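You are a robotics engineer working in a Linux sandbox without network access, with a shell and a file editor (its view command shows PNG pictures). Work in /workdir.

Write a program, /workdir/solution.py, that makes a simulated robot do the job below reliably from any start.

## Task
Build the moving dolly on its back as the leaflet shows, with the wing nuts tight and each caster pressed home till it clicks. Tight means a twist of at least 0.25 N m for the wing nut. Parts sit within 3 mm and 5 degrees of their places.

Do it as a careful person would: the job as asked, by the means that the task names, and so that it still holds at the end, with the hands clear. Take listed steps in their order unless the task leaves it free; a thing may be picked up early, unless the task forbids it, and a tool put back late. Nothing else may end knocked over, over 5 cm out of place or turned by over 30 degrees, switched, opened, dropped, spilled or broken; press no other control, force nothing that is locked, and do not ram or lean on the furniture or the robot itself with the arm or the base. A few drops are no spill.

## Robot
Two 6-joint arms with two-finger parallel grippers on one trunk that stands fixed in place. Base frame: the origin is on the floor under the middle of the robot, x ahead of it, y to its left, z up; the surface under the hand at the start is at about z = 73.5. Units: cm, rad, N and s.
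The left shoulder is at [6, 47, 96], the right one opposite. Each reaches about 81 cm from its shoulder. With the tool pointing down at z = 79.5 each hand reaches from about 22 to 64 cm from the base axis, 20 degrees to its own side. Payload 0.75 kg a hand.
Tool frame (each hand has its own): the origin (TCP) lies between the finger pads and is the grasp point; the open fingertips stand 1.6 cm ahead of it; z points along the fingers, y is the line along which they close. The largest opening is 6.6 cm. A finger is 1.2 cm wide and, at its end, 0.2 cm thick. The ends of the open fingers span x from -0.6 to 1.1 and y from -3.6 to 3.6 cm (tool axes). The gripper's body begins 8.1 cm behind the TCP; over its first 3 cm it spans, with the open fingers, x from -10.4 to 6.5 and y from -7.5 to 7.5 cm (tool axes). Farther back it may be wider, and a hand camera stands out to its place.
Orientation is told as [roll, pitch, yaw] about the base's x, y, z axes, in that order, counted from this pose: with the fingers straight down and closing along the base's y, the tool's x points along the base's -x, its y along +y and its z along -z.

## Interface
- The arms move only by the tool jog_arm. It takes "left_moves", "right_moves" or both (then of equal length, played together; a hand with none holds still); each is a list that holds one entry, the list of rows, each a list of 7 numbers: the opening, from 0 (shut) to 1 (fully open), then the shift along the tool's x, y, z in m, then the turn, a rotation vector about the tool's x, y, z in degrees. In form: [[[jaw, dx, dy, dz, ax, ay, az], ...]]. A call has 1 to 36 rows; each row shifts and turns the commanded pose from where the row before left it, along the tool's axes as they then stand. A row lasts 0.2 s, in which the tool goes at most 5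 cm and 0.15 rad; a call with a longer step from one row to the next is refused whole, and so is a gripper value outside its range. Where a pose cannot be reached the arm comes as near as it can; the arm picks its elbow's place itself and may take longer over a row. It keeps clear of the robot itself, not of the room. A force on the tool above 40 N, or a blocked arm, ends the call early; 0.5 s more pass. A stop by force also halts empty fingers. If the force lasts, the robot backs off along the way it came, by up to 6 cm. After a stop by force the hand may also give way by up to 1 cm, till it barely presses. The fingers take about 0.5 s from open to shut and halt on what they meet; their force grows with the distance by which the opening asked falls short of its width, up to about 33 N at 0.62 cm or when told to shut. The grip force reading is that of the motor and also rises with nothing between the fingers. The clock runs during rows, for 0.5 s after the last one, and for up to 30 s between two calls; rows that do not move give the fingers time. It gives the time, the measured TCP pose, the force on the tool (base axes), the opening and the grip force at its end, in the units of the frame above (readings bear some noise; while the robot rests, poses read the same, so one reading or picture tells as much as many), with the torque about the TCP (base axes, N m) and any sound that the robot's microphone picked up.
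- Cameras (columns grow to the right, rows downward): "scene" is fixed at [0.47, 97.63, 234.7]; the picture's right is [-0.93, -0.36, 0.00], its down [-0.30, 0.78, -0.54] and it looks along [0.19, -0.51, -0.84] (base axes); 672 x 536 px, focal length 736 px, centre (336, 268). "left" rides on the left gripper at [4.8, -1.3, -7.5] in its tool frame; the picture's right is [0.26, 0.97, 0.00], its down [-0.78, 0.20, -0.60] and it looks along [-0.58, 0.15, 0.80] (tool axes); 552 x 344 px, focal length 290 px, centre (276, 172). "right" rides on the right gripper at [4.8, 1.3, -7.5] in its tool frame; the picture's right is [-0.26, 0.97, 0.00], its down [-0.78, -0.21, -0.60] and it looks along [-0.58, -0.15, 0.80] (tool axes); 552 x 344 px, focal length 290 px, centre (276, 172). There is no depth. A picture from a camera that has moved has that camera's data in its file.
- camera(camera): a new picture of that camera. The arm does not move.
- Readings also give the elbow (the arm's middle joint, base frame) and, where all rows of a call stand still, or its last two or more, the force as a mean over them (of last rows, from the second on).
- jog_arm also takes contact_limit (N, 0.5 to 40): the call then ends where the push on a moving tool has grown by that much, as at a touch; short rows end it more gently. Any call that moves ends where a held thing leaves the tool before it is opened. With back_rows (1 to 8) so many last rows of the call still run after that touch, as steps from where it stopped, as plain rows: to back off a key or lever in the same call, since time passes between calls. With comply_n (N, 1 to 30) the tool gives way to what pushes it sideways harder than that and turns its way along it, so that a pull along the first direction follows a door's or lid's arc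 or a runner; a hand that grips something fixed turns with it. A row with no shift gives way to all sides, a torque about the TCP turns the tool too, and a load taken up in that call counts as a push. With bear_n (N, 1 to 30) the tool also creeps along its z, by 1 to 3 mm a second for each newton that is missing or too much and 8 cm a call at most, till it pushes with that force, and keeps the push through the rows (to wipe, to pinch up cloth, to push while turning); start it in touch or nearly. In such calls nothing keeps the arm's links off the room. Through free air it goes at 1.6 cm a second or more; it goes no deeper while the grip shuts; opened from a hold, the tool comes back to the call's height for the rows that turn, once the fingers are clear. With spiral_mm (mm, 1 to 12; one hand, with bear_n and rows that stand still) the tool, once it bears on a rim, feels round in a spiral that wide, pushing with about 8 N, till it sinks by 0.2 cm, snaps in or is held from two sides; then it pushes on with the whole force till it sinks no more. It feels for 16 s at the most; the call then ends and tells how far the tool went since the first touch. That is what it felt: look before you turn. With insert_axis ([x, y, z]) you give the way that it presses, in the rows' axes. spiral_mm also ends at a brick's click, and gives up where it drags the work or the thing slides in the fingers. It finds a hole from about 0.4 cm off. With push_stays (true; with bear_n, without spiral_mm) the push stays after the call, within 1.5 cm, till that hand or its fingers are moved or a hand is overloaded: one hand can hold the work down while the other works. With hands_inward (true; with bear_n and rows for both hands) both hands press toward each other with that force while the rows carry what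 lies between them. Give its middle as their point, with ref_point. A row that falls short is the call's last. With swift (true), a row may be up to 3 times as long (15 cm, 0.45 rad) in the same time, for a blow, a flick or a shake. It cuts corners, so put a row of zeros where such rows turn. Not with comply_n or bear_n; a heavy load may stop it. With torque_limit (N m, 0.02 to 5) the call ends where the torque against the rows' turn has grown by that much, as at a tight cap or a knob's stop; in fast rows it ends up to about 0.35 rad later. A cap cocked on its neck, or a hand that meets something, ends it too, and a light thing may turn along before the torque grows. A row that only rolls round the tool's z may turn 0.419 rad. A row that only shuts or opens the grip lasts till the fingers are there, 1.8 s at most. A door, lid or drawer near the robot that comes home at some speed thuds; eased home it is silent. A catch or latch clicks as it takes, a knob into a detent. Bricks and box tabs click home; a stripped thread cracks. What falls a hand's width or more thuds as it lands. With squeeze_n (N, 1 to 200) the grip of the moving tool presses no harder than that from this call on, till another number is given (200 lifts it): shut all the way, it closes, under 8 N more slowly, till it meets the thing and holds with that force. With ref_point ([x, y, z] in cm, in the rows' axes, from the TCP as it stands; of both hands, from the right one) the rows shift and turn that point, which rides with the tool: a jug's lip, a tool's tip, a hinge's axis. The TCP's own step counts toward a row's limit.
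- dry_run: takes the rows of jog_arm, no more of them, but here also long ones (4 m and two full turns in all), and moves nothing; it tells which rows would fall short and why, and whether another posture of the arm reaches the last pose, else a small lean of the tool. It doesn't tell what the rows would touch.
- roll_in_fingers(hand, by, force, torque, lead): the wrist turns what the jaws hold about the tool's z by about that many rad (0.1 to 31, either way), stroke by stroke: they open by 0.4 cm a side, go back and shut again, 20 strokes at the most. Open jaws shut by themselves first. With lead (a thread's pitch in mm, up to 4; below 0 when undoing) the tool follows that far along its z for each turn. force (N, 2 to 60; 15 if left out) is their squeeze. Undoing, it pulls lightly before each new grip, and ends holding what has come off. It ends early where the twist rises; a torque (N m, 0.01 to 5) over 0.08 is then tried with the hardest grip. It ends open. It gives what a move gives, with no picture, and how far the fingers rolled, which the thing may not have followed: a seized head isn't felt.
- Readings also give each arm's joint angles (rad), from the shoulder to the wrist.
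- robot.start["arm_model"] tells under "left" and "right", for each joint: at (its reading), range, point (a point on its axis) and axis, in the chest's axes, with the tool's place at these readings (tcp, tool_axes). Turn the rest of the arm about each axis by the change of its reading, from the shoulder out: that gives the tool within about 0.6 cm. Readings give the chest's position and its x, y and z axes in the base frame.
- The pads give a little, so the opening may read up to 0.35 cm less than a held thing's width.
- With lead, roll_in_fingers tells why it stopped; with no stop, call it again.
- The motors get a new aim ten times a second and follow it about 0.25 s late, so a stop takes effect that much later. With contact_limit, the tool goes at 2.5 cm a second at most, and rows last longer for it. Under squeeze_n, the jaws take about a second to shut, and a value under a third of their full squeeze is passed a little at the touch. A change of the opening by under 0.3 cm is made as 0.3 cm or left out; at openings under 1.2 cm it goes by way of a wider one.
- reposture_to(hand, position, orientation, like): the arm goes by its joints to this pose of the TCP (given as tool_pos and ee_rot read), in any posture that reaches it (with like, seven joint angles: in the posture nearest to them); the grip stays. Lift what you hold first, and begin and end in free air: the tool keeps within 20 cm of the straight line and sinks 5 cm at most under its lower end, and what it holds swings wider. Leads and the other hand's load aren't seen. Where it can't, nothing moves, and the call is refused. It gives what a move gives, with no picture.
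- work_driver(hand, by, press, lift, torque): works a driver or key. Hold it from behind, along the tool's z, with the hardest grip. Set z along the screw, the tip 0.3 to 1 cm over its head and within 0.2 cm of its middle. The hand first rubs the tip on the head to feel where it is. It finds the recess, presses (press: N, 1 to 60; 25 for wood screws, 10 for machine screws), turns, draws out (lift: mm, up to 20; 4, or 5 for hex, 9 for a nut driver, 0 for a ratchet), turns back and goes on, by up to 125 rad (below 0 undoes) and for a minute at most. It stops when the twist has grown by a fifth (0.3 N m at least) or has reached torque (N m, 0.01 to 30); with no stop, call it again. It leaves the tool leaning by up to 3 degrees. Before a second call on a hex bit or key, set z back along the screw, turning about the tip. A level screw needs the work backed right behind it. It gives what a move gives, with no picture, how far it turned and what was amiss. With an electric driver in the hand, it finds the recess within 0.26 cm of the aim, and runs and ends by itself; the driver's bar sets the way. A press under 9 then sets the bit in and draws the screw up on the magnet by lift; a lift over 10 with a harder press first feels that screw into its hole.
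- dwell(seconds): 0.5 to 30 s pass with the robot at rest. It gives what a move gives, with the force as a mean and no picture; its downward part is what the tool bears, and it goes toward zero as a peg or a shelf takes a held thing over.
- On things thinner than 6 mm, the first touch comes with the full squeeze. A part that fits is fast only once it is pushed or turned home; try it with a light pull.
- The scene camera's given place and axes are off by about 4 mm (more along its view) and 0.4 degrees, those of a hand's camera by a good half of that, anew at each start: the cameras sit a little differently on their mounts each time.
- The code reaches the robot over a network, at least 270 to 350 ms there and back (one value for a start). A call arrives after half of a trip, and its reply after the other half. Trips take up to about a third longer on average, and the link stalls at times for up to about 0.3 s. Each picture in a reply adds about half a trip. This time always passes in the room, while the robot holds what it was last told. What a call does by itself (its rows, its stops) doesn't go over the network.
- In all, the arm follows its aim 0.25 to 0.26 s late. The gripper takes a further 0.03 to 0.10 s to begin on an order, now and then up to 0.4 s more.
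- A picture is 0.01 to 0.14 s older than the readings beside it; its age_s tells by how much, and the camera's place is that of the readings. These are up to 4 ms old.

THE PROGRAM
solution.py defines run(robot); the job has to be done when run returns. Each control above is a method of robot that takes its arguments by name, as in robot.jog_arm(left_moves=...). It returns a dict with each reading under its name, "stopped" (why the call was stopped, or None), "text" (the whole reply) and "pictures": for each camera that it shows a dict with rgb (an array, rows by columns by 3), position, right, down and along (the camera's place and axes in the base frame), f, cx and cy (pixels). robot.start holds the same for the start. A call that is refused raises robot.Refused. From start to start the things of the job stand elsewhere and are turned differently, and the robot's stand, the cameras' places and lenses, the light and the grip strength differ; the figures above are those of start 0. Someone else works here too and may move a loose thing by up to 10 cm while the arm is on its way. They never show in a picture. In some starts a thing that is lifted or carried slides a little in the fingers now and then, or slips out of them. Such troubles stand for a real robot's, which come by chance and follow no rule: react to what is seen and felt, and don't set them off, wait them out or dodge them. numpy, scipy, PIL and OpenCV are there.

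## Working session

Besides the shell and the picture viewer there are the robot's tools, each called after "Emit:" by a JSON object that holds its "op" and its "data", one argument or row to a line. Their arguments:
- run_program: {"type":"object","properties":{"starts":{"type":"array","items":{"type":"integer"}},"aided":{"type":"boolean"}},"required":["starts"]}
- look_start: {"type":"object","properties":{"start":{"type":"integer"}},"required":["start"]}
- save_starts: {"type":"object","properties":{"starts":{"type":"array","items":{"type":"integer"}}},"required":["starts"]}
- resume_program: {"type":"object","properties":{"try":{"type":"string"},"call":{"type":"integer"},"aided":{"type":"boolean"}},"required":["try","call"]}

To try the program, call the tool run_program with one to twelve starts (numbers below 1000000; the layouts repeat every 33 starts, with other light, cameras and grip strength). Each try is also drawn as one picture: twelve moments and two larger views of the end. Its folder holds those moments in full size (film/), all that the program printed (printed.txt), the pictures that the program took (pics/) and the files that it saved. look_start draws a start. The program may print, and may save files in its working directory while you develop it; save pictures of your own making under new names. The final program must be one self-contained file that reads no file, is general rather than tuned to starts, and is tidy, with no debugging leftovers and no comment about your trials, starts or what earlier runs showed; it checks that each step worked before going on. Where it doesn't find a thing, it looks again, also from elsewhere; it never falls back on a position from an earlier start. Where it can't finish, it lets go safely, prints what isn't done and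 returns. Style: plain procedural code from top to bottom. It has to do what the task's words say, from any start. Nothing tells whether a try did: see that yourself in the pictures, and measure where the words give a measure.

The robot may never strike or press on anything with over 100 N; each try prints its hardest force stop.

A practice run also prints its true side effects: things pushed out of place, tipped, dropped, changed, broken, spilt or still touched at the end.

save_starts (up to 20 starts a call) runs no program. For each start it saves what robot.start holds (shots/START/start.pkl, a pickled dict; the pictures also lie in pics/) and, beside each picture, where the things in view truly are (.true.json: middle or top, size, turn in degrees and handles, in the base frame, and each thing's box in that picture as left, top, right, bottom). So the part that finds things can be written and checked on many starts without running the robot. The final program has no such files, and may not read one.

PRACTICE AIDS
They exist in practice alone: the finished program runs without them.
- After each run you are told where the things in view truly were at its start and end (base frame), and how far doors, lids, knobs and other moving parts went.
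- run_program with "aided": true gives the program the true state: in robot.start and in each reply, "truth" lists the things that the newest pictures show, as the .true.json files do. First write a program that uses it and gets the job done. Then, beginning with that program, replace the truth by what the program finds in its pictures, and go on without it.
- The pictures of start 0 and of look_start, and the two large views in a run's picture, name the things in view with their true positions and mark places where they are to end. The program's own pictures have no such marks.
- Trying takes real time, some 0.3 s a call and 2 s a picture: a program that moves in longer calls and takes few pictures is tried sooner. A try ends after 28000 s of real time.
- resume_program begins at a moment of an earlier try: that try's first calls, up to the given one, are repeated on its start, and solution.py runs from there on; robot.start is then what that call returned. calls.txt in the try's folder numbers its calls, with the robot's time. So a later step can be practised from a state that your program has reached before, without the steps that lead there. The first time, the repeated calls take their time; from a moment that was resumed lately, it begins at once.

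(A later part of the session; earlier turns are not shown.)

```bash
cd /workdir && cat src/p7_plans.py src/p9_job.py
```

```text
# ---------------------------------------------------------------- choosing hands, grasps and places to hand over

PINCH = (0.3, 0, 1.14)
TO_PINCH = shift(*np.negative(PINCH))
STEPS = ('spine', 'rail', 'nut', 'ring', 'caster')
ROLLS = (0, 0.13, -0.13, 0.25, -0.25)
BACK_OFF = 4.5
SET_DOWN_COST = 5.0
ALIKE = dict(spine=HALF_TURNS, rail=HALF_TURNS, nut=HALF_TURNS, ring=ALL_ROUND, caster=np.eye(4)[None])
ALIKE_IN_SEAT = dict(ALIKE, nut=ALL_ROUND, caster=ALL_ROUND)


def depth_in(kind, points):
    return np.max([-(points @ s['planes'][:, :3].T + s['planes'][:, 3]).max(axis=-1) for s in SHAPES[kind]], axis=0)


def grasps_of(kind):
    """The ways to hold a part: the tool's pose on it, the width held, the opening to come with, and a cost."""
    tilts = np.radians([0, 10, -10, 20, -20, 32, -32, 44, -44])
    steep = np.radians([0, 20, -20, 42, -42, 52, -52, 70, -70, 86, -86, 106, -106, 126, -126])
    if kind == 'spine':
        ways = [(shift(x, 0, z) @ ry(t), 3.0, 0.1 * x * x + z) for x in (0, 2, -2, 4, -4) for z in (0.1, 0.35) for t in tilts]
    elif kind == 'rail':
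        ways = [(shift(0, y, 1.7 if y else 2.45) @ rz(PI / 2) @ ry(t), 4.58, 0.15 * y * y) for y in (0, 3, -3) for t in tilts]
    elif kind == 'nut':
        ways = [(rz(turn) @ shift(-0.25, 0, 0.85) @ ry(t), 1.66, 2 * abs(turn)) for turn in (0, 0.35, -0.35) for t in tilts]
        ways += [(shift(z=1.6) @ rz(PI / 2) @ ry(t), 4.22, 1.5) for t in np.r_[tilts, steep[7:]]]
    elif kind == 'ring':
        ways = [(shift(z=0.15) @ ry(t), 5.6, 0) for t in tilts]
    else:
        ways = [(shift(*WHEEL) @ ry(round_wheel) @ rx(t) @ rz(flip * PI / 2) @ shift(z=-0.35), 4.98, abs(round_wheel))
                for round_wheel in np.radians([0, 17, -17, 34, 50, -30]) for flip in (1, -1) for t in steep]
        ways += [(shift(*WHEEL) @ ry(t) @ shift(z=1.55) @ flip, 1.94, 2.5) for t in steep for flip in HALF_TURNS]
        ways += [(shift(z=z) @ rz(side * PI / 2 + turn) @ ry(PI / 2 + t) @ shift(z=-0.2) @ flip, width, cost)
                 for z, width, cost in ((0.4, 3.6, 3), (-1.2, 0.94, 4.5)) for side in (1, -1) for turn in (0, 0.35, -0.35, 0.65, -0.65)
                 for t in (0, 0.35, -0.35, 0.7) for flip in HALF_TURNS]
    grasps = [(T @ DOWN @ TO_PINCH, width, min(width + spare, FULL_OPEN), cost + extra)
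              for T, width, cost in ways for spare, extra in ((1.4, 0), (0.75, 1.2))]
    grasps = [g for g in grasps if depth_in(kind, hand_points(g[0], g[2])).max() < -0.1 and
              depth_in(kind, hand_points(g[0], g[1] + 0.2)).max() < 0.03]
    return dict(zip(('T', 'width', 'opening', 'cost'), map(np.array, zip(*grasps))))


GRASPS = {kind: grasps_of(kind) for kind in STEPS}


def strain(q):
    """The cost of coming near the ends of the joints' ranges."""
    margin = np.minimum(q - JOINT_LOW, JOINT_HIGH - q)
    return 2.5 * np.exp(-margin.clip(0) / [0.1, 0.08, 0.12, 0.2, 0.2, 0.15]).sum(axis=-1)


def pose_costs(room, hand, tools, openings, least=0.1):
    """What it costs to work at these tool poses; infinite where one is out of reach or has no room."""
    shape, tools = tools.shape[:-2], tools.reshape(-1, 4, 4)
    openings, costs = np.broadcast_to(openings, shape).ravel(), np.full(len(tools), np.inf)
    some = np.flatnonzero(tools[:, 2, 2] < -0.55)
    q, back, up = (joints_for(hand, T) for T in (tools[some], tools[some] @ shift(z=-BACK_OFF), shift(z=BACK_OFF) @ tools[some]))
    ok = in_range(q) & in_range(back) & in_range(up + [0, 0, 0.08, 0, 0, 0])
    some, q, back = some[ok], q[ok], back[ok]
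    for part in np.array_split(np.arange(len(some)), len(some) // 2000 + 1):
        gap = hand_gap(room, hand, q[part], openings[some[part]])
        part, gap = part[gap > least], gap[gap > least]
        for k in (0.3, 0.65, 1):
            gap = np.minimum(gap, hand_gap(room, hand, q[part] + k * (back[part] - q[part]), openings[some[part]]))
        lean = PI - lean_of(tools[some[part]])
        costs[some[part]] = np.where(gap > least, 5 * np.exp((0.1 - gap) / 0.3) + strain(q[part]) + 2 * lean ** 2, np.inf)
    return costs.reshape(shape)


def rolled(roll):
    """The hand leant to one finger's side; the part turns to suit the pads as they shut."""
    return inv(TO_PINCH) @ rx(roll) @ TO_PINCH


def grasp_costs(room, kind, poses, roll=0.0):
    """Costs by hand, pose and grasp."""
    grasps = GRASPS[kind]
    tools = poses[..., None, :, :] @ grasps['T'] @ rolled(roll)
    return np.array([pose_costs(room, hand, tools, grasps['opening']) for hand in SIDE]) + grasps['cost'] + 10 * abs(roll) + 50 * roll ** 2


def seat_at(kind, seat):
    """Where a seat is now. Rings and casters go by their rail, which has some play on the deck."""
    T = STATE['deck']['T'] @ seat
    if kind in ('ring', 'caster'):
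        rail = min((t for t in assembly() if t['kind'] == 'rail'), key=lambda t: apart(t['T'], T))
        T = rail['T'] @ inv(rail['seat']) @ seat
    return T


def seat_costs(room, kind, seat):
    """Costs by hand and grasp. The pose counts more than at a pick, as the arm has to press there."""
    costs = 2.5 * grasp_costs(room, kind, seat_at(kind, seat) @ ALIKE_IN_SEAT[kind]).min(axis=1) - 1.5 * GRASPS[kind]['cost']
    if kind == 'nut':
        costs[:, lean_of(GRASPS[kind]['T'] @ DOWN) > 0.05] = np.inf
    return costs


def spare_places(room, kind, crowded=()):
    """Poses on the deck or the table where a part can lie free and steady; given crowded things, well away from them and the deck."""
    deck = STATE['deck']['T']
    spots = [apply(deck, (x, y, 0)) for x in (-11, -7.5, -4, 0, 4, 7.5, 11) for y in (-8.4, -7, -5, 5, 7, 8.4)]
    spots += [(x, y, 0) for x in np.arange(24, 58, 5.5) for y in np.arange(-56, 50, 6.0)]
    turns = rz(yaw_of(deck) + np.arange(dict(ring=1, caster=12).get(kind, 6)) * PI / 6)
    spots = np.array(spots)
    for thing in crowded:
        spots = spots[(np.hypot(*(spots - thing['T'][:3, 3])[:, :2].T) > 11) & (abs(apply(inv(deck), spots)[:, :2]) > (27, 19)).any(axis=1)]
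    spots[:, 2] = room['tops'][cells_of(spots)]
    spots = spots[(spots[:, 2] < TABLE_Z + 0.05) | (abs(spots[:, 2] - TABLE_Z - DECK_TOP) < 0.05)]
    poses = (shift(*spots.T)[:, None, None] @ turns[:, None] @ np.array(RESTS[kind][:2])).reshape(-1, 4, 4)
    top = np.repeat(spots[:, 2], len(poses) // len(spots))[:, None]
    points = apply(poses, CLOUDS[kind])
    under = np.linalg.norm(CLOUDS[kind][:, :2], axis=1) < 7.5
    steady = (abs(room['tops'][cells_of(points[:, under])] - top) < 0.05).all(axis=1) & (points[..., 1].min(axis=1) > -59)
    points[..., 2] = top + 0.6
    gaps = gap_at(room, points).min(axis=1)
    poses, gaps = poses[steady & (gaps > 0.7)], gaps[steady & (gaps > 0.7)]
    some = np.argsort(abs(poses[:, 1, 3] + 8) + RANDOM.uniform(0, 45, len(poses)))[:360]
    return poses[some], 3 * np.exp((0.7 - gaps[some]) / 0.4)


def by_places(room, kind, straight):
    """Spare places, and for each hand, place and grasp the cost of setting a part down there and going on to its seat."""
    places, place_costs = spare_places(room, kind)
    at_place = grasp_costs(room, kind, places[:, None] @ ALIKE[kind]).min(axis=2)
    onward = straight
    for _ in range(2):
        from_place = (at_place + onward[:, None]).min(axis=(0, 2), initial=np.inf)
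        costs = at_place + (from_place + place_costs + SET_DOWN_COST)[:, None]
        onward = np.minimum(straight, costs.min(axis=1, initial=np.inf))
    return places, costs


def pick_costs(things, whim):
    """Costs by roll, thing, hand, like pose and grasp; whim varies them after a failure."""
    kind, rooms = things[0]['kind'], [room_for(t) for t in things]
    costs = np.array([[grasp_costs(room, kind, t['T'] @ ALIKE[kind], roll) for t, room in zip(things, rooms)] for roll in ROLLS])
    return costs + whim * RANDOM.random(costs.shape)


def cheapest(things, picks, straight, places, via):
    """The cheapest move: a pick, then straight to the seat or to one of the places."""
    onward = np.minimum(straight, via.min(axis=1, initial=np.inf))
    costs, kind = picks + onward[:, None], things[0]['kind']
    r, t, h, alike, g = np.unravel_index(costs.argmin(), costs.shape)
    return dict(cost=costs.min(), thing=things[t], hand=list(SIDE)[h], grasp=ALIKE[kind][alike] @ GRASPS[kind]['T'][g], roll=ROLLS[r],
                width=GRASPS[kind]['width'][g], opening=GRASPS[kind]['opening'][g],
                place=places[via[h, :, g].argmin()] if onward[h, g] < straight[h, g] else None)


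def best_move(things, seat, whim=0.0):
    """The cheapest way to begin bringing one of the things to the seat."""
    kind, room, picks = things[0]['kind'], room_for(*things) if len(things) == 1 else room_for(), pick_costs(things, whim)
    straight = seat_costs(room, kind, seat)
    places, via = [], straight[:, None][:, :0]
    if (picks + straight[:, None]).min() > picks.min() + SET_DOWN_COST + 1.5:
        places, via = by_places(room, kind, straight)
    return cheapest(things, picks, straight, places, via)


def gap_between(a, b):
    return cKDTree(apply(a['T'], CLOUDS[a['kind']])[:, :2]).query(apply(b['T'], CLOUDS[b['kind']])[:, :2])[0].min()


def clearing_move(things, whim):
    """A way to take the part that crowds one of the things most to a free place on the table, or None."""
    gaps = [(min(gap_between(other, t) for t in things if t is not other), other)
            for other in loose() if other['kind'] in STEPS and without(things, other)]
    for gap, other in sorted((pair for pair in gaps if pair[0] < 4), key=lambda pair: pair[0]):
        kind, room = other['kind'], room_for(other)
        places, costs = spare_places(room, kind, crowded=things)
        via = grasp_costs(room, kind, places[:, None] @ ALIKE[kind]).min(axis=2) + costs[:, None]
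        move = cheapest([other], pick_costs([other], whim), np.full((2, via.shape[2]), np.inf), places, via)
        if np.isfinite(move['cost']):
            return move
    return None


def seats_of(kind):
    """A kind's seats on the deck, the right end and the far side first."""
    top = DECK_TOP + RAIL_TOP
    corners = [(x, y) for x in (1, -1) for y in (1, -1)]
    return dict(spine=[shift(z=DECK_TOP + 0.8)], rail=[shift(x * STUD_X, 0, DECK_TOP) for x in (1, -1)],
                nut=[shift(x * STUD_X, y * STUD_Y, top) for x, y in corners],
                ring=[shift(x * STUD_X, y * BOSS_Y, top + 0.7) for x, y in corners],
                caster=[shift(x * STUD_X, y * BOSS_Y, DECK_TOP + BOSS_TOP + COLLAR) for x, y in corners])[kind]


# ---------------------------------------------------------------- the job

NAMES = dict(spine='spine', rail='rails', nut='wing nuts', ring='bumper rings', caster='casters')


def search(kind):
    """Looks for a missing part, first round the spot where one was missed, then all over the table."""
    def found():
        return len(all_of(kind)) >= COUNT[kind]

    x, y = STATE['missed']
    for reach in (5, 14):
        if not found():
            survey('left' if y > STATE['deck']['T'][1, 3] else 'right', patch(x - reach, x + reach, y - reach, y + reach), found)
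    survey_table(found)


def put_in(hand, seat):
    """Takes the held part to its seat and makes it fast there. True once it is seen to sit."""
    thing = held_by(hand)
    kind, turned = thing['kind'], None
    STATE['clicked'] = False
    for _ in range(4):
        turned = line_up(hand, seat)
        if turned is not None and (start_nut if kind == 'nut' else lower_in)(hand, turned):
            break
        if not holds(hand):
            return False
        if turned is not None:
            trace('RETRY')  # DEV
            ease(hand)
            glide(hand, shift(z=ENTRY[kind] + 2 - off_seat(thing, turned)[2]) @ tool_of(hand), 0.7)
        if not holds(hand):
            return False
    else:
        set_down(hand)
        return False
    trace_state('%s%d in' % (kind, len(assembly())))  # DEV
    if kind == 'nut':
        if not screw_down(hand, thing, turned):
            forget(thing)
            return False
    else:
        if kind == 'caster':
            press_till_click(hand)
        let_go(hand)
    return inspect(hand, thing, turned) and (kind != 'caster' or press_wheel(thing))


def press_wheel(caster):
    """Presses on the wheel of a caster that hasn't clicked yet."""
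    for _ in range(3):
        hand = None if STATE['clicked'] else set_fingertips(caster, np.add(WHEEL, (0, 0, 3.0)))
        if hand:
            stroke(hand, (0, 0, -0.5), 5)
            press_till_click(hand)
            glide(hand, tool_of(hand) @ shift(z=-BACK_OFF))
    if not STATE['clicked']:
        STATE['doubts'].append('a caster was pressed hard but not heard to click')
    return True


def mount(kind, seat):
    """Gets a part into a seat, with a fresh look and a new plan after each mishap."""
    mishaps = 0
    for _ in range(20):
        if len(all_of(kind)) < COUNT[kind]:
            search(kind)
        things = [t for t in loose(kind) if (abs(apply(inv(STATE['deck']['T']), t['T'][:3, 3]))[:2] < (20, 13.5)).all()] or loose(kind)
        move = best_move(things, seat, min(mishaps, 4)) if things else None
        if move and (np.isinf(move['cost']) or mishaps == 4):
            move, mishaps = clearing_move(things, min(mishaps, 4)) or move, mishaps + 1
        if move:  # DEV
            trace('PLAN', move['thing']['kind'], move['thing']['T'][:3, 3], move['hand'], 'cost %.1f width %.1f roll %.2f lean %.0f' % (move['cost'], move['width'], move['roll'], np.degrees(PI - lean_of(move['thing']['T'] @ move['grasp']))), None if move['place'] is None else move['place'][:3, 3])  # DEV
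        if move and np.isfinite(move['cost']):
            if not take(move):
                mishaps += 1
            elif move['place'] is not None:
                set_down(move['hand'], move['place'])
            elif put_in(move['hand'], seat):
                return True
            else:
                mishaps += 1
        else:
            mishaps += 1 if things else 2
            if things and kind == 'spine':
                free_spine(things[0])
            elif things:
                forget(things[0])
        if mishaps:  # DEV
            trace('MISHAPS', mishaps)  # DEV
        if mishaps > 10:
            break
    return False


def bring_studs_in_reach():
    """Draws the deck a little closer where a hand could not stand upright over each stud."""
    room, start = room_of([], 3), STATE['deck']['T']
    for _ in range(3):
        allowed = 4.0 - apart(start, STATE['deck']['T'])
        if allowed > 1 and max(seat_costs(room, 'nut', seat).min() for seat in seats_of('nut')) > 5:
            shift_deck(-min(allowed, 3.2))


def wake(robot):
    STATE.update(robot=robot, things=[], white={}, clicked=False, doubts=[], missed=(45, -35))
    STATE['robot'] = Counted(robot)  # DEV
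    STATE['deck shifted'] = False
    for hand in SIDE:
        STATE[hand] = dict(errors=np.zeros(15), opening=FULL_OPEN, parked=False)
    take_reading(robot.start)
    for hand in SIDE:
        arm, way = STATE[hand], felt_way(hand)
        arm.update(way=way, order=order_for(hand, arm['q'], way), mount=find_mount(hand, robot.start['pictures'][hand]))


def get_ready():
    sights = []
    if not (find_deck() and calibrate('right', sights) and calibrate('left', sights)):
        return False
    survey_table()
    survey_table(all_found)
    trace_state('surveyed')  # DEV
    return True


def build():
    """Mounts the parts in the leaflet's order. False where one of them can't be mounted."""
    for kind in STEPS:
        for seat in seats_of(kind):
            if any(t['kind'] == kind and apart(t['seat'], seat) < 1 for t in assembly()[1:]):  # DEV
                continue  # DEV
            if not mount(kind, seat):
                return False
            if kind == 'spine':
                bring_studs_in_reach()
            trace_state('done%d' % (len(assembly()) - 1))  # DEV
    return True


def clear_away():
    """Sets down whatever is still held and takes the hands up to their own sides."""
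    for hand in SIDE:
        if held_by(hand):
            set_down(hand)
        park(hand)


def look_over():
    """A last look at each end of the dolly, from well clear of it."""
    for hand in SIDE:
        stand_back(hand, apply(STATE['deck']['T'], (-STUD_X * SIDE[hand], 0, 5)), 33)
        if not refit_assembly(look(hand), 0.6, 25):
            STATE['doubts'].append('the %s end does not look as it should' % hand)


def report():
    seated = [t['kind'] for t in STATE['things'] if t['seat'] is not None]
    undone = ['%d of the %d %s not mounted' % (COUNT[k] - seated.count(k), COUNT[k], NAMES[k]) for k in STEPS if seated.count(k) < COUNT[k]]
    print('Not done: ' + '; '.join(undone + STATE['doubts']) if undone or STATE['doubts'] else 'The dolly is built.')


def run(robot):
    wake(robot)
    built = False
    try:
        built = get_ready() and build()
    except robot.Refused as refusal:
        STATE['doubts'].append('a move was refused (%s)' % refusal)
    clear_away()
    if built:
        look_over()
    report()
```

```bash
cd /workdir && sed -n 1,270p src/p8_skills.py
```

```text
# ---------------------------------------------------------------- keeping track of the work

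def swivels(kind, turns):
    """Turns of a part about its round axes, which leave much of its outline as it is."""
    turns = np.r_[turns, np.negative(turns)]
    return dict(nut=[*rz(turns)], caster=[*rz(turns), *(shift(*WHEEL) @ ry(turns) @ inv(shift(*WHEEL)))]).get(kind, [])


def refit(thing, view, slack):
    """Fits a loose thing anew, from near where it was."""
    trial = fit_loose(view, thing, slack)
    if trial['match'] < 0.72:
        trial = max([trial] + [fit_loose(view, dict(thing, T=thing['T'] @ T), slack) for T in swivels(thing['kind'], (0.3, 0.6, 1.0))], key=merit)
    trace_view('refit', view, trial)  # DEV
    trace('moved', six_of(inv(thing['T']) @ trial['T']))  # DEV
    if matches(trial):
        thing['T'] = trial['T']
    return matches(trial)


def refit_grip(hand, view, slack=1.0):
    """Fits how the part lies in the fingers, with more slack where it seems to have slid or turned."""
    thing, trials = held_by(hand), []
    for scale, T in [(slack, np.eye(4))] + [(1, T) for T in swivels(thing['kind'], (0.2, 0.45))] + [(2, np.eye(4)), (4, np.eye(4))]:
        trial = dict(thing, T=view['tool'] @ thing['grip'] @ T)
        spread = scale * np.array([0.2, 0.06 + 0.06 / scale, 0.15, 0.03, 0.08, 0.03])
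        fit([view], [trial], others_than(thing), [([trial], view['tool'] @ shift(*PINCH), spread)], (int(24 * scale), 8, 4, 2.5))
        trial['drawn'] = STATE.get('drawn')  # DEV
        trials.append(trial)
        if trials[0]['match'] > 0.76:
            break
    best = max(trials, key=merit)
    STATE['drawn'] = best['drawn']  # DEV
    trace_view('grip', view, best)  # DEV
    trace('slid', len(trials), six_of(TO_PINCH @ inv(view['tool']) @ best['T'] @ inv(thing['grip']) @ shift(*PINCH)).round(2).tolist())  # DEV
    if matches(best):
        thing.update(grip=inv(view['tool']) @ best['T'], T=best['T'])
    return matches(best)


def fit_assembly(view, deck, slack):
    """Copies of the deck and its wooden and rubber parts, fitted as one from the given pose of the deck."""
    trials = [dict(t, T=deck if t['seat'] is None else deck @ t['seat']) for t in assembly() if t['kind'] not in ('nut', 'caster')]
    pivot = shift(*view['tool'][:2, 3], TABLE_Z + 3)
    fit([view], trials, others_than(*trials), [(trials, pivot, [slack, slack, 0.1, 0.003, 0.003, slack / 25])], (int(40 * slack) + 6, 8, 4))
    return trials


def match_of(trials):
    """The share of the edges that are found; with hardly any in view, nothing speaks against the poses."""
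    return (sum(t['seen'] * t['match'] for t in trials) + 8) / (sum(t['seen'] for t in trials) + 8)


def refit_assembly(view, slack=0.3, least=0):
    """Fits the assembly as a whole, then each part within its play. False where the view doesn't bear it out."""
    level_assembly()
    tries = [fit_assembly(view, STATE['deck']['T'], slack)]
    if match_of(tries[0]) < 0.6:
        tries.append(fit_assembly(view, STATE['deck']['T'], 1.3))
    trials = max(tries, key=lambda trials: sum(map(merit, trials)))
    freedoms = [([t], t['T'], [PLAY_IN_SEAT[t['kind']]] * 2 + [0.02, 0.001, 0.001, PLAY_IN_SEAT[t['kind']] / 7]) for t in trials[1:]]
    fit([view], trials, others_than(*trials), freedoms + [(trials, trials[0]['T'], [0.1, 0.1, 0.05, 0.001, 0.001, 0.004])], (7, 4, 2.5))
    trace_view('assembly', view, *trials)  # DEV
    trace('deck moved', six_of(inv(STATE['deck']['T']) @ trials[0]['T']).round(3).tolist())  # DEV
    if match_of(trials) < 0.6 or sum(t['seen'] for t in trials) < least:
        return False
    move_assembly(trials[0]['T'])
    for thing in assembly():
        thing['T'] = next((t['T'] for t in trials if t['name'] is thing['name']), thing['T'])
    return True


def stand_back(hand, point, distance=18):
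    """Raises the hand to where its camera has the point well in view."""
    heading = yaw_of(tool_of(hand) @ DOWN)
    poses = np.array([viewpoint(hand, point, distance + more, heading + turn, tilt) for more in (0, 4)
                      for turn in np.arange(-6, 7) * 0.4 for tilt in (0, 0.25, -0.25, 0.5, -0.5)])
    q = joints_for(hand, poses)
    cost = abs(q - STATE[hand]['q']) @ [2, 2, 1, 1, 1, 0.6] + 100 * ~in_range(q)
    cost += 100 * (path_gaps(room_for(steep=1), hand, q, FULL_OPEN) < 2)
    return travel(hand, poses[cost.argmin()], None if held_by(hand) else FULL_OPEN)


def find_assembly(hand):
    """Looks for the deck from higher up, where it is not where it was."""
    for distance in (24, 31):
        deck = STATE['deck']['T']
        stand_back(hand, apply(deck, (-5 * SIDE[hand], 0, 3)), distance)
        view = look(hand)
        if refit_assembly(view, 0.6, 25):
            return True
        places = RANDOM.uniform(-1, 1, (200, 3)) * [10, 10, 0.3]
        tries = [fit_assembly(view, deck @ shift(x, y) @ rz(turn), 1.5) for x, y, turn in places]
        move_assembly(max(tries, key=lambda trials: sum(map(merit, trials)))[0]['T'])
        if refit_assembly(view, 0.6, 25):
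            return True
        move_assembly(deck)
    return False


def holds(hand):
    """Whether the fingers still hold their part; if not, it has to be looked for."""
    thing, arm = held_by(hand), STATE[hand]
    if thing and not (arm['grasp'] > 1.5 and abs(arm['width'] - thing['width'] + 0.1) < 0.55):
        trace('LOST', thing['kind'])  # DEV
        forget(thing)
        work_jaws(hand, min(arm['width'] + 1, FULL_OPEN), squeeze_n=200)
        glide(hand, tool_of(hand) @ shift(z=-BACK_OFF))
    return held_by(hand) is not None


# ---------------------------------------------------------------- taking and setting down

SQUEEZE = dict(spine=200, rail=200, nut=200, ring=4, caster=200)


def take(move):
    """Picks a thing up as planned. False where it lies otherwise than the plan had it, or doesn't come along."""
    thing, hand, opening = move['thing'], move['hand'], move['opening']
    grasp, planned = move['grasp'] @ rolled(move['roll']), thing['T']
    take_turn(hand)
    if not travel(hand, planned @ grasp @ shift(z=-BACK_OFF), FULL_OPEN):
        return False
    view = look(hand)
    take_in(view)
    if not any(t is thing for t in STATE['things']) or not refit(thing, view, 0.5):
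        forget(thing)
        return False
    if apart(thing['T'] @ grasp, planned @ grasp) > 2 or np.isinf(pose_costs(room_for(thing), hand, thing['T'] @ grasp, opening, -0.1)):
        trace('REPLAN')  # DEV
        return False
    glide(hand, thing['T'] @ grasp @ shift(z=-2.6), opening=opening)
    if not refit(thing, look(hand), 0.2):
        forget(thing)
        return False
    nudge(hand, thing['T'] @ grasp @ shift(z=-1.3))
    settle(hand, thing['T'] @ grasp @ shift(z=-1.3), across=0.2, height=0.6, tries=2)
    nudge(hand, thing['T'] @ grasp)
    if not settle(hand, thing['T'] @ grasp, across=0.15, height=0.17, tries=3):
        glide(hand, tool_of(hand) @ shift(z=-BACK_OFF))
        return False
    work_jaws(hand, 0, squeeze_n=SQUEEZE[thing['kind']])
    grip = rolled(move['roll']) @ inv(tool_of(hand)) @ thing['T']
    thing.update(held=hand, width=move['width'], grip=shift(y=-(grip @ move['grasp'] @ inv(TO_PINCH))[1, 3]) @ grip)
    if not holds(hand):
        return False
    glide(hand, shift(z=BACK_OFF) @ tool_of(hand))
    if holds(hand) and not refit_grip(hand, look(hand)):
        glide(hand, shift(z=0.2 - BACK_OFF) @ tool_of(hand))
        let_go(hand)
        forget(thing)
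    return holds(hand)


def let_go(hand):
    thing = held_by(hand)
    thing['held'] = None
    work_jaws(hand, min(thing['width'] + 1.0, FULL_OPEN), squeeze_n=200)
    glide(hand, tool_of(hand) @ shift(z=-BACK_OFF))


def set_down(hand, place=None):
    """Lays the held part down at the given place or, where the grip doesn't allow that, at another."""
    thing, room = held_by(hand), room_for()
    places, costs = spare_places(room, thing['kind'])
    if place is not None:
        places, costs = np.vstack([[place], places]), np.r_[-20, costs]
    places = places[:, None] @ ALIKE[thing['kind']]
    costs = costs[:, None] + pose_costs(room, hand, places @ inv(thing['grip']), min(thing['width'] + 0.8, FULL_OPEN), -0.1)
    if np.isinf(costs.min(initial=np.inf)):
        return lower_here(hand)
    place = places.reshape(-1, 4, 4)[costs.argmin()]
    travel(hand, shift(z=3) @ place @ inv(thing['grip']))
    if not holds(hand):
        return
    refit_grip(hand, look(hand))
    T = place @ inv(thing['grip'])
    glide(hand, shift(z=1) @ T)
    for height in (0.1, 0):
        if tool_of(hand)[2, 3] > T[2, 3] + 0.25 and pressing(hand) < 5:
            nudge(hand, shift(z=height) @ T)
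    if holds(hand):
        thing['T'] = shift(*thing['T'][:2, 3] - place[:2, 3]) @ place
        let_go(hand)
        if not refit(thing, look(hand), 0.4):
            forget(thing)


def lower_here(hand):
    """Lets the held part down onto whatever is under it, in whatever attitude it has."""
    thing = held_by(hand)
    points = apply(thing['T'], CLOUDS[thing['kind']])
    glide(hand, shift(z=0.1 - (points[:, 2] - room_for()['tops'][cells_of(points)]).min()) @ tool_of(hand), 0.5)
    let_go(hand)
    forget(thing)


def set_fingertips(thing, point, by=(0, 0, 0)):
    """Brings shut fingertips to a point by a thing, leaning so that they can go on by so much. Returns the hand."""
    leans = (ALL_ROUND[:, None] @ ry(np.radians([0, 12, -12, 24, -24, 36, -36])) @ DOWN @ shift(-0.3, 0, -1.59)).reshape(-1, 4, 4)
    fixed = thing['seat'] is not None or thing is STATE['deck']
    tools, before, after = shift(*apply(thing['T'], point)) @ leans, room_for(), room_for(*assembly() if fixed else [thing])
    costs = np.array([pose_costs(before, hand, tools, 0) + pose_costs(after, hand, shift(*by) @ tools, 0) for hand in SIDE])
    h, k = np.unravel_index(costs.argmin(), costs.shape)
    hand = list(SIDE)[h]
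    trace('tips', hand, costs.min(), np.degrees(PI - lean_of(leans[k])))  # DEV
    if np.isinf(costs.min()):
        return None
    take_turn(hand)
    travel(hand, tools[k] @ shift(z=-BACK_OFF), FULL_OPEN)
    if not (refit_assembly(look(hand), 0.5) if fixed else refit(thing, look(hand), 0.5)):
        return None
    T = shift(*apply(thing['T'], point)) @ leans[k]
    work_jaws(hand, 0)
    glide(hand, T @ shift(z=-1.2))
    nudge(hand, T)
    settle(hand, T, across=0.2, tries=2)
    return hand


def slide(thing, point, by, force=0):
    """Slides a thing by so much along the table, with fingertips beside it or, given a force, on its top."""
    hand = set_fingertips(thing, point, by)
    if hand:
        if force:
            stroke(hand, (0, 0, -0.5), force)
        haul(hand, by, force)
        ease(hand)
        glide(hand, tool_of(hand) @ shift(z=-BACK_OFF))
        work_jaws(hand, FULL_OPEN)
    return hand


def shift_deck(distance):
    """Pushes the deck away by its near edge, or draws it closer by the seated spine."""
    deck = STATE['deck']
    way = deck['T'][:3, 1] * np.sign(distance)
    hand = slide(deck, (0, -13.7, 0.8) if distance > 0 else (0, 2.7, DECK_TOP + 0.6), way * (abs(distance) + 0.9))
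    if hand:
        move_assembly(shift(*way * abs(distance)) @ deck['T'])
        find_assembly(hand)


def free_spine(spine):
    """Draws the spine out from under the robot's platform, after making room for that where the deck is in the way."""
    wanted = np.clip(23.5 - spine['T'][0, 3], 1.5, 6)
    gap = -apply(inv(STATE['deck']['T']), spine['T'][:3, 3])[1] - 14
    if gap < wanted + 1.5 and not STATE['deck shifted']:
        STATE['deck shifted'] = True
        shift_deck(min(wanted + 2 - gap, 3.3))
        gap = -apply(inv(STATE['deck']['T']), spine['T'][:3, 3])[1] - 14
    by = np.array([np.clip(gap - 2, 1, wanted), 0, 0])
    hand = slide(spine, (0, 0.5 * np.sign(spine['T'][0, 1]), 1.3), by, 9)
    if hand:
        spine['T'] = shift(*by * 0.9) @ spine['T']
        stand_back(hand, spine['T'][:3, 3], 24)
        if not refit(spine, look(hand), 1.5):
            forget(spine)


# ---------------------------------------------------------------- seating parts

# How far over its seat a part first meets what it goes on, and the point of it that has to line up.
ENTRY = dict(spine=PEG_TOP - DECK_TOP, rail=STUD_TOP - DECK_TOP, nut=STUD_TOP - DECK_TOP - RAIL_TOP, ring=BOSS_TOP - RAIL_TOP,
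             caster=STEM - COLLAR)
MATING = dict(spine=(0, 0, -0.8), rail=(0, 0, 0), nut=(0, 0, 0), ring=(0, 0, -0.7), caster=(0, 0, -STEM))
# How low a part has to be brought before it is let go.
LOW_ENOUGH = dict(spine=0.3, rail=0.4, ring=0.3, caster=0.85)
```

```bash
cd /workdir && sed -n 270,500p src/p8_skills.py; cat src/dev.py src/x9.py res.py sum.sh
```

```text
LOW_ENOUGH = dict(spine=0.3, rail=0.4, ring=0.3, caster=0.85)
# A part that seems no farther than this from its place is on its pins; one that isn't lies much farther off.
NEAR_ENOUGH = dict(spine=0.65, rail=0.6, nut=0.35, ring=0.8, caster=0.8)
PLAY_IN_SEAT = dict(spine=0.04, rail=0.1, ring=0.1)


def off_seat(thing, seat):
    return six_of(inv(seat_at(thing['kind'], seat)) @ thing['T'])


def astray(thing, seat):
    """How far the farthest point of a part is beside or above its place; a round part may be turned as it likes."""
    off, points = inv(seat_at(thing['kind'], seat)) @ thing['T'], CLOUDS[thing['kind']]
    if ALIKE_IN_SEAT[thing['kind']] is ALL_ROUND:
        off = off @ rz(-yaw_of(off))
    return np.linalg.norm(np.maximum(apply(off, points) - points, [-np.inf, -np.inf, 0]), axis=1).max()


def over_seat(thing, seat, height):
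    """The tool's pose that has the held part so high over its seat, and the point of the tool that has to be there."""
    return shift(z=height) @ seat_at(thing['kind'], seat) @ inv(thing['grip']), apply(thing['grip'], MATING[thing['kind']])


def line_up(hand, seat):
    """Brings the held part just over its seat. Returns the seat, turned as the part is to sit in it, or None."""
    thing = held_by(hand)
    kind = thing['kind']
    seats = seat @ ALIKE_IN_SEAT[kind]
    tools = seat_at(kind, seat) @ ALIKE_IN_SEAT[kind] @ inv(thing['grip'])
    costs = pose_costs(room_for(), hand, tools, min(thing['width'] + 0.8, FULL_OPEN), -0.2)
    if kind == 'nut':
        costs += 3 * abs(joints_for(hand, tools)[:, 5] - 2.3 * SIDE[hand])
    trace('seat cost', costs.min().round(1))  # DEV
    seat = seats[costs.argmin()]
    if np.isinf(costs.min()) or not travel(hand, over_seat(thing, seat, ENTRY[kind] + 3)[0]):
        return None
    for height, slack in ((1.5, 0.5), (0.7, 0.15), (0.7, 0.1)):
        if not holds(hand):
            return None
        view = look(hand)
        if not refit_grip(hand, view, slack * 2):
            return None
        if not refit_assembly(view, slack):
            find_assembly(hand)
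            return None
        T, point = over_seat(thing, seat, ENTRY[kind] + height)
        if height < 1 and np.linalg.norm(six_of(inv(T) @ tool_of(hand))[3:] * [1, 1, 1.5]) < 0.02:
            nudge(hand, T, point)
            break
        glide(hand, T, 0.7)
    for height in (0.4, 0.3, 0.22, 0.15):
        off = apply(tool_of(hand), point) - apply(over_seat(thing, seat, ENTRY[kind])[0], point)
        if np.hypot(*off[:2]) > 0.07 or off[2] > 0.5:
            nudge(hand, over_seat(thing, seat, ENTRY[kind] + height)[0], point)
    return seat if holds(hand) else None


def feel_round(hand):
    down = tool_of(hand)[:3, :3].T @ [0, 0, -1]
    send(hand, np.zeros((3, 6)), bear_n=6, spiral_mm=5, insert_axis=down.tolist())


def wiggle(hand):
    """Circles and twists the held part a little, to free it where it binds."""
    order, angles = STATE[hand]['order'], np.arange(17) * PI / 4
    size = np.sin(np.linspace(0, PI, 17)) ** 0.5
    poses = shift(0.2 * size * np.cos(angles), 0.2 * size * np.sin(angles)) @ level_at(order) @ rz(0.035 * size * np.sin(1.5 * angles))
    poses = poses @ inv(level_at(order)) @ order
    send(hand, six_of(inv(poses[:-1]) @ poses[1:]), touching=True)


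def lower_in(hand, seat):
    """Lowers the held part onto its pins, feeling for them where it rests on their ends, and looks whether it is down."""
    thing = held_by(hand)
    entry, low = ENTRY[thing['kind']], LOW_ENOUGH[thing['kind']]
    nudge(hand, *over_seat(thing, seat, entry - 0.4), 0.2, touching=True)
    remedies = [feel_round, wiggle]
    for _ in range(12):
        height = off_seat(thing, seat)[2]
        trace('lower', off_seat(thing, seat).round(3).tolist(), round(pressing(hand), 1))  # DEV
        if not holds(hand):
            return False
        if height < low:
            break
        if pressing(hand) < 4:
            shove(hand, np.array([0, 0, -min(height, 0.35 if height > entry - 0.5 else 0.9)]), 0.3, touching=True)
        elif remedies:
            remedies.pop(0 if height > entry - 0.45 else -1)(hand)
        else:
            break
    view = look(hand)
    refit_grip(hand, view)
    refit_assembly(view, 0.3)
    trace('down', off_seat(thing, seat).round(3).tolist(), round(astray(thing, seat), 2))  # DEV
    return astray(thing, seat) < low + 0.5


def press_till_click(hand):
    for force in range(11, 52, 5):
        if STATE['clicked'] or pressing(hand) > 27 or not stroke(hand, (0, 0, 0), force):
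            break
    ease(hand)


def inspect(hand, thing, seat):
    """Looks how a part that was let go sits, and counts it to the assembly if it is in its place."""
    released = thing['T']
    thing['T'] = seat_at(thing['kind'], seat)
    stand_back(hand, thing['T'][:3, 3])
    view = look(hand)
    if not refit_assembly(view, 0.3) and find_assembly(hand):
        view = look(hand)
    home = seat_at(thing['kind'], seat)
    if ALIKE_IN_SEAT[thing['kind']] is ALL_ROUND:
        home = home @ rz(yaw_of(inv(home) @ released))
    trials = [fit_loose(view, dict(thing, T=home), 0.1, 0.2 if thing['kind'] in ('nut', 'caster') else 0.01, 0.01),
              fit_loose(view, dict(thing, T=released), 0.4, 0.1, 0.08)]
    best = max(trials, key=lambda t: t['match'] + 0.05 * (t is trials[0]))
    for t in trials:  # DEV
        trace('inspect', off_seat(t, seat).round(3).tolist(), '%.2f/%.0f astray %.2f' % (t['match'], t['seen'], astray(t, seat)))  # DEV
    trace_view('inspect', view, trials[-1])  # DEV
    thing['T'] = best['T']
    if not matches(best):
        forget(thing)
    elif astray(best, seat) < NEAR_ENOUGH[thing['kind']]:
        thing['seat'] = seat
    return thing['seat'] is not None


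# ---------------------------------------------------------------- screwing a wing nut down

PITCH, TIGHT = 0.125, 0.45
# The openings that clear and that catch the wings, the angle at which the fingers meet these, and the run-up.
WIDE, NARROW, CATCH, RUN_UP = 5.8, 2.7, 1.0, 0.75


def wrist_roll(hand):
    return -SIDE[hand] * STATE[hand]['q'][5]


def resists_pull(hand):
    """Whether the held part stays down under a light pull."""
    ease(hand)
    low = tool_of(hand)[2, 3]
    stroke(hand, (0, 0, 0.2))
    for _ in range(8):
        trace('pull', round(tool_of(hand)[2, 3] - low, 2), felt_way(hand)[1:3])  # DEV
        if tool_of(hand)[2, 3] > low + 0.6 or felt_way(hand)[1:3].mean() < -1.4:
            break
        shove(hand, np.array([0, 0, 0.2]), 0.1, touching=True)
    resists = tool_of(hand)[2, 3] <= low + 0.6
    ease(hand)
    return resists


def start_nut(hand, seat):
    """Sets the held nut on its stud and gives it the first turn. True where it has caught the thread."""
    nut = held_by(hand)
    nudge(hand, *over_seat(nut, seat, ENTRY['nut'] - 0.15), 0.15, touching=True)
    for _ in range(4):
        trace('lower', off_seat(nut, seat).round(3).tolist(), round(pressing(hand), 1))  # DEV
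        if pressing(hand) > 2.5:
            break
        shove(hand, np.array([0, 0, -0.2]), 0.1, touching=True)
    if np.hypot(*off_seat(nut, seat)[:2]) > 0.22 or pressing(hand) > 18:
        return False
    roll(hand, min(PI + 0.6, 2.9 - wrist_roll(hand)), 0.25, touching=True)
    trace('started', off_seat(nut, seat).round(3).tolist(), round(pressing(hand), 1))  # DEV
    return resists_pull(hand) and holds(hand)


def nut_height(hand, nut, seat):
    """How high the nut stands on its stud by a fresh look, or None where it isn't on it."""
    view = look(hand)
    refit_assembly(view, 0.3)
    stud = seat_at('nut', seat)
    nut['T'] = shift(*stud[:2, 3], stud[2, 3] + off_seat(nut, seat)[2].clip(0, ENTRY['nut'])) @ rz(yaw_of(nut['T']))
    best = max((fit_loose(view, dict(nut, T=nut['T'] @ rz(turn)), 0.08, 0.15, 0.02) for turn in (0, 0.3, -0.3)), key=merit)
    trace_view('nut', view, best)  # DEV
    trace('nut', six_of(inv(nut['T']) @ best['T']).round(3).tolist(), 'height %.2f' % off_seat(best, seat)[2])  # DEV
    return off_seat(best, seat)[2] if matches(best) else None


def centre_on(hand, seat):
    """Sets the open fingers upright round the stud, at the height of the wings."""
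    T = shift(z=2.94) @ level_at(seat_at('nut', seat)) @ rz(yaw_of(tool_of(hand) @ DOWN)) @ DOWN
    if lean_of(tool_of(hand) @ DOWN) > 0.05:
        glide(hand, T, 0.5)
    if apart(tool_of(hand), T) > 0.22:
        settle(hand, T, across=0.15, height=0.2, tries=2)
        ease(hand)


def tighten(hand):
    """Turns on in small steps while the twist rises."""
    for _ in range(9):
        if abs(STATE[hand]['torque'][2]) > TIGHT or wrist_roll(hand) > 3.0:
            break
        roll(hand, 0.035, touching=True)
    return abs(STATE[hand]['torque'][2]) > TIGHT


def screw_down(hand, nut, seat):
    """Pushes the wings round with the parted fingers, half a turn a stroke, till the nut is tight."""
    height, tight, nut['held'] = ENTRY['nut'] - PITCH / 2, False, None
    work_jaws(hand, WIDE)
    for count in range(22):
        if count % 3 == 0 and nut_height(hand, nut, seat) is None:
            break
        centre_on(hand, seat)
        wings = yaw_of(inv(tool_of(hand)) @ nut['T'])
        roll(hand, (wrist_roll(hand) + wings + CATCH - RUN_UP + 2.9) % PI - 2.9 - wrist_roll(hand), opening=WIDE)
        begun = wrist_roll(hand)
        reply = roll(hand, min(PI + RUN_UP, 2.7 - begun), 0.4 if height > 0.24 else 0.085, opening=NARROW, torque_limit=0.15, touching=True)
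        tight = bool(reply['stopped']) and tighten(hand)
        height -= (wrist_roll(hand) - begun - RUN_UP) / (2 * PI) * PITCH
        nut['T'] = shift(z=max(height, 0)) @ level_at(seat_at('nut', seat)) @ rz(yaw_of(tool_of(hand) @ rz(-CATCH)))
        trace('stroke', count, 'height %.2f' % height, tight)  # DEV
        roll(hand, -0.3, 0.15, touching=True)
        work_jaws(hand, WIDE)
        if tight:
            break
    glide(hand, shift(z=BACK_OFF) @ tool_of(hand))
    return tight


import pickle, os, time
LOG = dict(lines=[], views=[], n=0)
np.set_printoptions(precision=2, suppress=True, linewidth=200)


def trace(*words):
    LOG['lines'].append(' '.join(str(w) for w in words))
    if LOG.get('echo'):
        print(LOG['lines'][-1])


def trace_reply(hand, reply, q, felt):
    arm = STATE[hand]
    off = tool_of(hand)[:3, 3] - tool_at(hand, q)[:3, 3]
    extra = [l.split('; the commanded')[0][:110] for l in reply['text'].split('\n') if not l.startswith(('time', 'stops so far', 'left_', 'right_', 'chest', 'left joints', 'right joints'))]
    LOG.setdefault('raw', []).append(dict(hand=hand, expected=q, q=arm['q'], F=arm['force'], M=arm['torque'], way=arm['way'], felt=felt, held=(held_by(hand) or {}).get('kind'), t=reply['time'], stopped=reply['stopped']))
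    f = lambda v, n=2: '[' + ' '.join('%.*f' % (n, x) for x in v) + ']'
    trace('  ', hand[0] + '%.0f' % reply['time'], f(tool_of(hand)[:3, 3]), 'off' + f(off), 'w%.2f/%.0f' % (arm['width'], arm['grasp']), 'F' + f(arm['force'], 0), 'Mz%.2f' % arm['torque'][2], f(felt[1:3], 1), ' | '.join(extra))


def trace_view(tag, view, *things):
    LOG['n'] += 1
    im = cv2.resize(view['rgb'], None, fx=1.5, fy=1.5, interpolation=cv2.INTER_CUBIC)
    d = STATE.pop('drawn', None)
    if d:
        for p, g in zip(d['pixels'], d['good']):
            cv2.circle(im, tuple(np.round(((p + .5) * 1.5 - .5) * 16).astype(int)), 14, (0, 255, 0) if g else (255, 0, 255), -1, cv2.LINE_AA, 4)
    words = ' '.join('%s %.2f/%.0f' % (t['kind'], t.get('match', 0), t.get('seen', 0)) for t in things)
    cv2.putText(im, '%d %s' % (LOG['n'], tag), (4, 18), 0, 0.6, (255, 255, 0), 2)
    trace('view', LOG['n'], tag, words)
    if not LOG.get('nosave'):
        cv2.imwrite('f%03d.jpg' % LOG['n'], im[..., ::-1], [cv2.IMWRITE_JPEG_QUALITY, 88])
        LOG['views'].append(dict(n=LOG['n'], tag=tag, view={k: v for k, v in view.items() if k not in ('rgb', 'image')},
                                 png=cv2.imencode('.png', view['rgb'])[1], things=[dict(t) for t in STATE['things']], used=[dict(t) for t in things]))


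def trace_look(tag, view):
    STATE.pop('drawn', None)
    trace_view(tag, view)


def trace_save():
    trace('TIME cpu %.0f jog %.0f camera %.0f' % (time.process_time(), LOG.get('jog_arm', 0), LOG.get('camera', 0)))
    open('trace.txt', 'w').write('\n'.join(LOG['lines']) + '\n')
    pickle.dump(dict(views=LOG['views'], states=LOG.get('states'), raw=LOG.get('raw')), open('trace.pkl', 'wb'))


def trace_state(tag):
    LOG.setdefault('states', {})[tag] = pickle.dumps({k: v for k, v in STATE.items() if k not in ('robot', 'drawn')})
    trace('STATE', tag, 'call', LOG.get('calls'))
    if tag == LOG.get('stop'):
        raise StopIteration


class Counted:
    def __init__(self, robot):
        self.robot = robot

    def __getattr__(self, name):
        item = getattr(self.robot, name)
        if name in ('start', 'Refused'):
            return item

        def call(**kw):
            t0 = time.time()
            reply = item(**kw)
            LOG[name] = LOG.get(name, 0) + time.time() - t0
            LOG['calls'] = LOG.get('calls', 0) + 1
            return reply
        return call


def resume(robot, run, tag):
    STATE.update(pickle.loads(pickle.load(open('/workdir/runs/%s/trace.pkl' % run, 'rb'))['states'][tag]), robot=Counted(robot))
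    take_reading(robot.start)
    trace('BASE', robot.start['time'])
    for hand in SIDE:
        STATE[hand].update(way=felt_way(hand), order=order_for(hand, STATE[hand]['q'], felt_way(hand)))


KIND_OF = {'dolly deck': 'deck', 'dolly spine': 'spine', 'dolly rail': 'rail', 'wing nut': 'nut', 'bumper ring': 'ring', 'stem caster': 'caster', 'caster stand': 'stand'}


def truth_things(truth):
    out = []
    for t in truth:
        kind = KIND_OF[t['name']]
        yaw = np.radians(t['yaw'])
        T = flat_at(*t['centre'][:2], yaw) @ shift(z={'spine': 0.8, 'ring': 0.7}.get(kind, 0))
        if kind == 'caster':
            T = shift(*t['centre']) @ rz(yaw) @ rx(np.radians(t['tilt'])) @ shift(-1.05, 0, -1.7)
        if not any(o['kind'] == kind and apart(o['T'], T) < 1 for o in out):
            out.append(new_thing(kind, T))
    return out


RESUME = {}
whole_run = run


def run(robot):
    try:
        if robot.start['time'] > 1:
            name, tag, LOG['stop'] = RESUME[min(RESUME, key=lambda t: abs(t - robot.start['time']))]
            resume(robot, name, tag)
            built = build()
            clear_away()
            if built:
                look_over()
            report()
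        else:
            whole_run(robot)
    except StopIteration:
        pass
    finally:
        trace_save()
"""res.py RUN_startS:tag ... -> sets RESUME in x9.py, builds, prints the calls to resume from"""
import sys,re,os
R={}
for a in sys.argv[1:]:
    run,tag,stop=(a+':').split(':')[:3]
    lines=open(f'runs/{run}/trace.txt').read().split('\n')
    n=[int(l.split()[-1]) for l in lines if l.startswith('STATE '+tag+' call')][-1]
    calls=[l.split() for l in open(f'runs/{run}/calls.txt') if l[0].isdigit()]
    base=[l for l in lines if l.startswith('BASE')]
    if base:
        t0=float(base[0].split()[1]); k=min(range(len(calls)),key=lambda i:abs(float(calls[i][1])-t0)); n+=int(calls[k][0])
    t=[float(c[1]) for c in calls if int(c[0])==n][0]
    R[t]=(run,tag,stop); print(run,tag,'call',n,'time',t)
s=open('src/x9.py').read()
open('src/x9.py','w').write(re.sub(r'RESUME = .*',f'RESUME = {R}',s,count=1))
os.system('python3 build.py src/x9.py')
#!/bin/bash
# short story of a run
grep -E "^(PLAN|REPLAN|MISHAPS|LOST|FORGET|RETRY|STATE done|tips|TIME|seat cost inf)|force on the tool passed|left the tool|blocked|out of reach|heard: [^s]" runs/$1/trace.txt | sed 's/ off\[[^]]*\]//; s/stopped in row [0-9]* ([a-z]* hand)://; s/(the readings.*//; s/ roll 0.00//; s/ None$//; s/^STATE //; s/  */ /g' | cut -c1-125 | awk '{ if ($0!=p) print; p=$0 }'
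```

```bash
cd /workdir && ./sum.sh 027_start33 | head -30; grep -n -B8 -A30 "^LOST" runs/027_start33/trace.txt | cut -c1-190 | head -70; grep -n -B5 -A3 "^LOST" runs/027_start40/trace.txt | cut -c1-190 | head -24
```

```text
FORGET stand [40.41 24.6 73.5 ]
FORGET caster [ 36.93 -38.09 75.45]
PLAN spine [22.36 0.51 74.31] left cost 7.8 width 3.0 roll 0.13 lean 0
done1 call 115
PLAN rail [38.6 25.47 73.52] left cost 6.5 width 4.6 lean 0 [32.98 -0.39 75.3 ]
 l396 [36.52 18.93 87.98] w0.00/25 F[0 0 0] Mz0.03 [1.0 1.1] the held thing left the tool
LOST rail
PLAN rail [39.34 28.78 75. ] left cost 6.5 width 4.6 lean 4 [32.98 -0.39 75.3 ]
MISHAPS 1
PLAN rail [45.01 42.82 73.44] left cost 7.0 width 4.6 lean 0 [32.98 -0.39 75.3 ]
MISHAPS 1
PLAN rail [33.16 -0.45 75.48] right cost 1.3 width 4.6 lean 0
done2 call 202
PLAN rail [39.63 28.94 74.87] left cost 0.8 width 4.6 lean 1
MISHAPS 1
MISHAPS 3
MISHAPS 5
MISHAPS 7
MISHAPS 9
PLAN rail [38.61 29.89 75.17] left cost 2.2 width 4.6 lean 4
MISHAPS 10
MISHAPS 12
TIME cpu 452 jog 791 camera 144
381-   l389 [38.78 25.26 77.10] off[0.00 0.00 0.00] w6.00/0 F[-1 0 -0] Mz0.04 [0.5 -0.1] 
382-nudged [-0.    0.08  0.  ]
383-   l390 [38.80 25.30 77.10] off[0.00 -0.00 -0.00] w4.56/33 F[2 -2 0] Mz0.07 [0.3 0.8] 
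384-   l392 [38.86 25.36 81.52] off[-0.02 0.02 -0.10] w4.56/33 F[1 -1 -8] Mz-0.05 [-0.9 -0.9] 
385-view 55 grip rail 0.94/127
386-slid 1 [-0.03, 0.0, 0.05, 0.01, -0.0, 0.0]
387-travel left 84 0.25 0.67 17
388-   l396 [36.52 18.93 87.98] off[3.68 19.36 6.42] w0.00/25 F[0 0 0] Mz0.03 [1.0 1.1] stopped in row 6 (left hand): the held thing left the tool
389:LOST rail
390-   l397 [36.52 18.93 87.97] off[0.00 0.00 0.00] w1.00/0 F[-1 -0 0] Mz-0.01 [0.5 0.3] 
391-   l399 [36.64 18.91 92.67] off[0.00 0.00 -0.00] w1.00/0 F[2 -1 -4] Mz-0.01 [-1.0 -0.9] 
392-travel left 0 0 2.0 3
393-   l400 [31.52 19.75 90.59] off[0.13 0.04 -0.01] w6.58/0 F[6 -5 -2] Mz0.04 [-1.0 1.1] 
394-refit rail [44.94 42.75 73.47] by 0.38 share 0.32 match 0.92 seen 62 doubt 0.17 lean 0
395-refit leaflet [64.05 -1.76 73.52] by 0.73 share 0.26 match 0.99 seen 24 doubt 0.42 lean 0
396-view 56 take_in 
397-propped
398-rejected rail [33.31 29.75 77.12] score 0.88 match 0.83 seen 116 doubt 0.09 lean 21
399-travel left 0 0 2.0 7
400-   l408 [28.04 28.55 94.83] off[-0.05 -0.06 -0.01] w6.58/0 F[3 -4 1] Mz0.00 [-0.6 1.0] 
401-refit rail [44.9  42.87 73.43] by 0.15 share 0.52 match 0.95 seen 157 doubt 0.11 lean 0
402-refit leaflet [64.25 -0.95 73.51] by 0.61 share 0.36 match 0.91 seen 36 doubt 0.69 lean 0
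403-view 57 take_in 
404-propped
405-rejected rail [40.23 28.77 73.5 ] score 0.98 match 0.61 seen 91 doubt 0.10 lean 0
406-travel left 0 0 2.0 15
407-   l413 [38.86 18.08 100.06] off[0.05 -0.06 0.01] w6.58/0 F[-6 7 -2] Mz-0.01 [1.1 -0.6] 
408-view 58 take_in 
409-travel left 0 0 2.0 7
410-   l417 [44.17 27.01 95.13] off[0.14 0.02 0.16] w6.58/0 F[8 -4 0] Mz-0.02 [-0.9 1.0] 
411-view 59 take_in 
412-rejected caster [17.89 18.39 75.55] score 0.54 match 0.44 seen 90 doubt 0.30 lean 91
413-travel left 0 0 2.0 5
414-   l421 [47.32 33.78 96.50] off[-0.13 0.04 -0.11] w6.58/0 F[-7 1 -2] Mz0.00 [0.9 -1.0] 
415-view 60 take_in 
416-rejected nut [34.78 32.11 73.51] score 0.88 match 0.32 seen 58 doubt 0.13 lean 0
417-rejected nut [18.56 19.16 73.51] score 0.88 match 0.43 seen 55 doubt 0.19 lean 0
418-travel left 0 0 2.0 9
419-   l426 [56.15 50.81 94.79] off[0.05 0.08 0.32] w6.58/0 F[-10 -2 -1] Mz0.02 [1.1 -0.6] 
554-view 83 grip rail 0.95/138
555-slid 1 [-0.09, 0.0, 0.03, 0.01, -0.01, 0.01]
556-seat cost 0.3
557-travel left 0 0 0.17 7
558-   l494 [40.19 22.56 84.10] off[-0.35 5.25 -1.08] w0.00/23 F[0 0 0] Mz0.03 [1.0 1.1] stopped in row 5 (left hand): the held thing left the tool
559:LOST rail
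560-   l495 [40.27 22.53 84.06] off[0.03 -0.02 -0.00] w1.00/0 F[4 -2 1] Mz0.00 [0.3 1.1] 
561-   l497 [40.37 22.48 88.70] off[0.00 0.00 0.00] w1.00/0 F[1 -1 -4] Mz0.03 [-1.0 -1.0] 
562-MISHAPS 1
--
1074-nudged [-0.11  0.   -0.08]
1075-   r978 [35.13 -15.81 80.67] off[0.03 0.00 0.07] w3.08/0 F[-0 1 3] Mz0.02 [1.1 1.1] 
1076-nudged [ 0.06 -0.05  0.05]
1077-   r979 [35.16 -15.78 80.64] off[0.00 0.00 0.00] w1.46/33 F[0 -0 6] Mz0.00 [1.2 1.2] 
1078-   r981 [35.00 -15.74 84.70] off[-0.13 0.04 -0.43] w0.00/26 F[-2 -2 0] Mz0.02 [0.6 -0.1] stopped in row 4 (right hand): the held thing left the tool
1079:LOST nut
1080-   r982 [35.00 -15.73 84.71] off[0.00 0.00 0.00] w1.00/0 F[-1 -1 -0] Mz0.01 [0.4 -0.2] 
1081-   r984 [35.00 -15.72 89.22] off[-0.05 -0.05 -0.15] w1.00/0 F[1 2 -3] Mz-0.06 [-0.8 -0.5] 
1082-MISHAPS 2
--
1116-nudged [ 0.16  0.   -0.01]
1117-   r1005 [34.44 -15.98 80.53] off[0.04 0.01 -0.00] w3.08/0 F[-3 -2 1] Mz0.00 [0.8 -0.5] 
1118-nudged [-0.02 -0.   -0.03]
1119-   r1006 [34.45 -15.95 80.54] off[-0.00 -0.00 -0.00] w1.49/33 F[-3 -3 0] Mz-0.04 [0.8 -0.7] 
```

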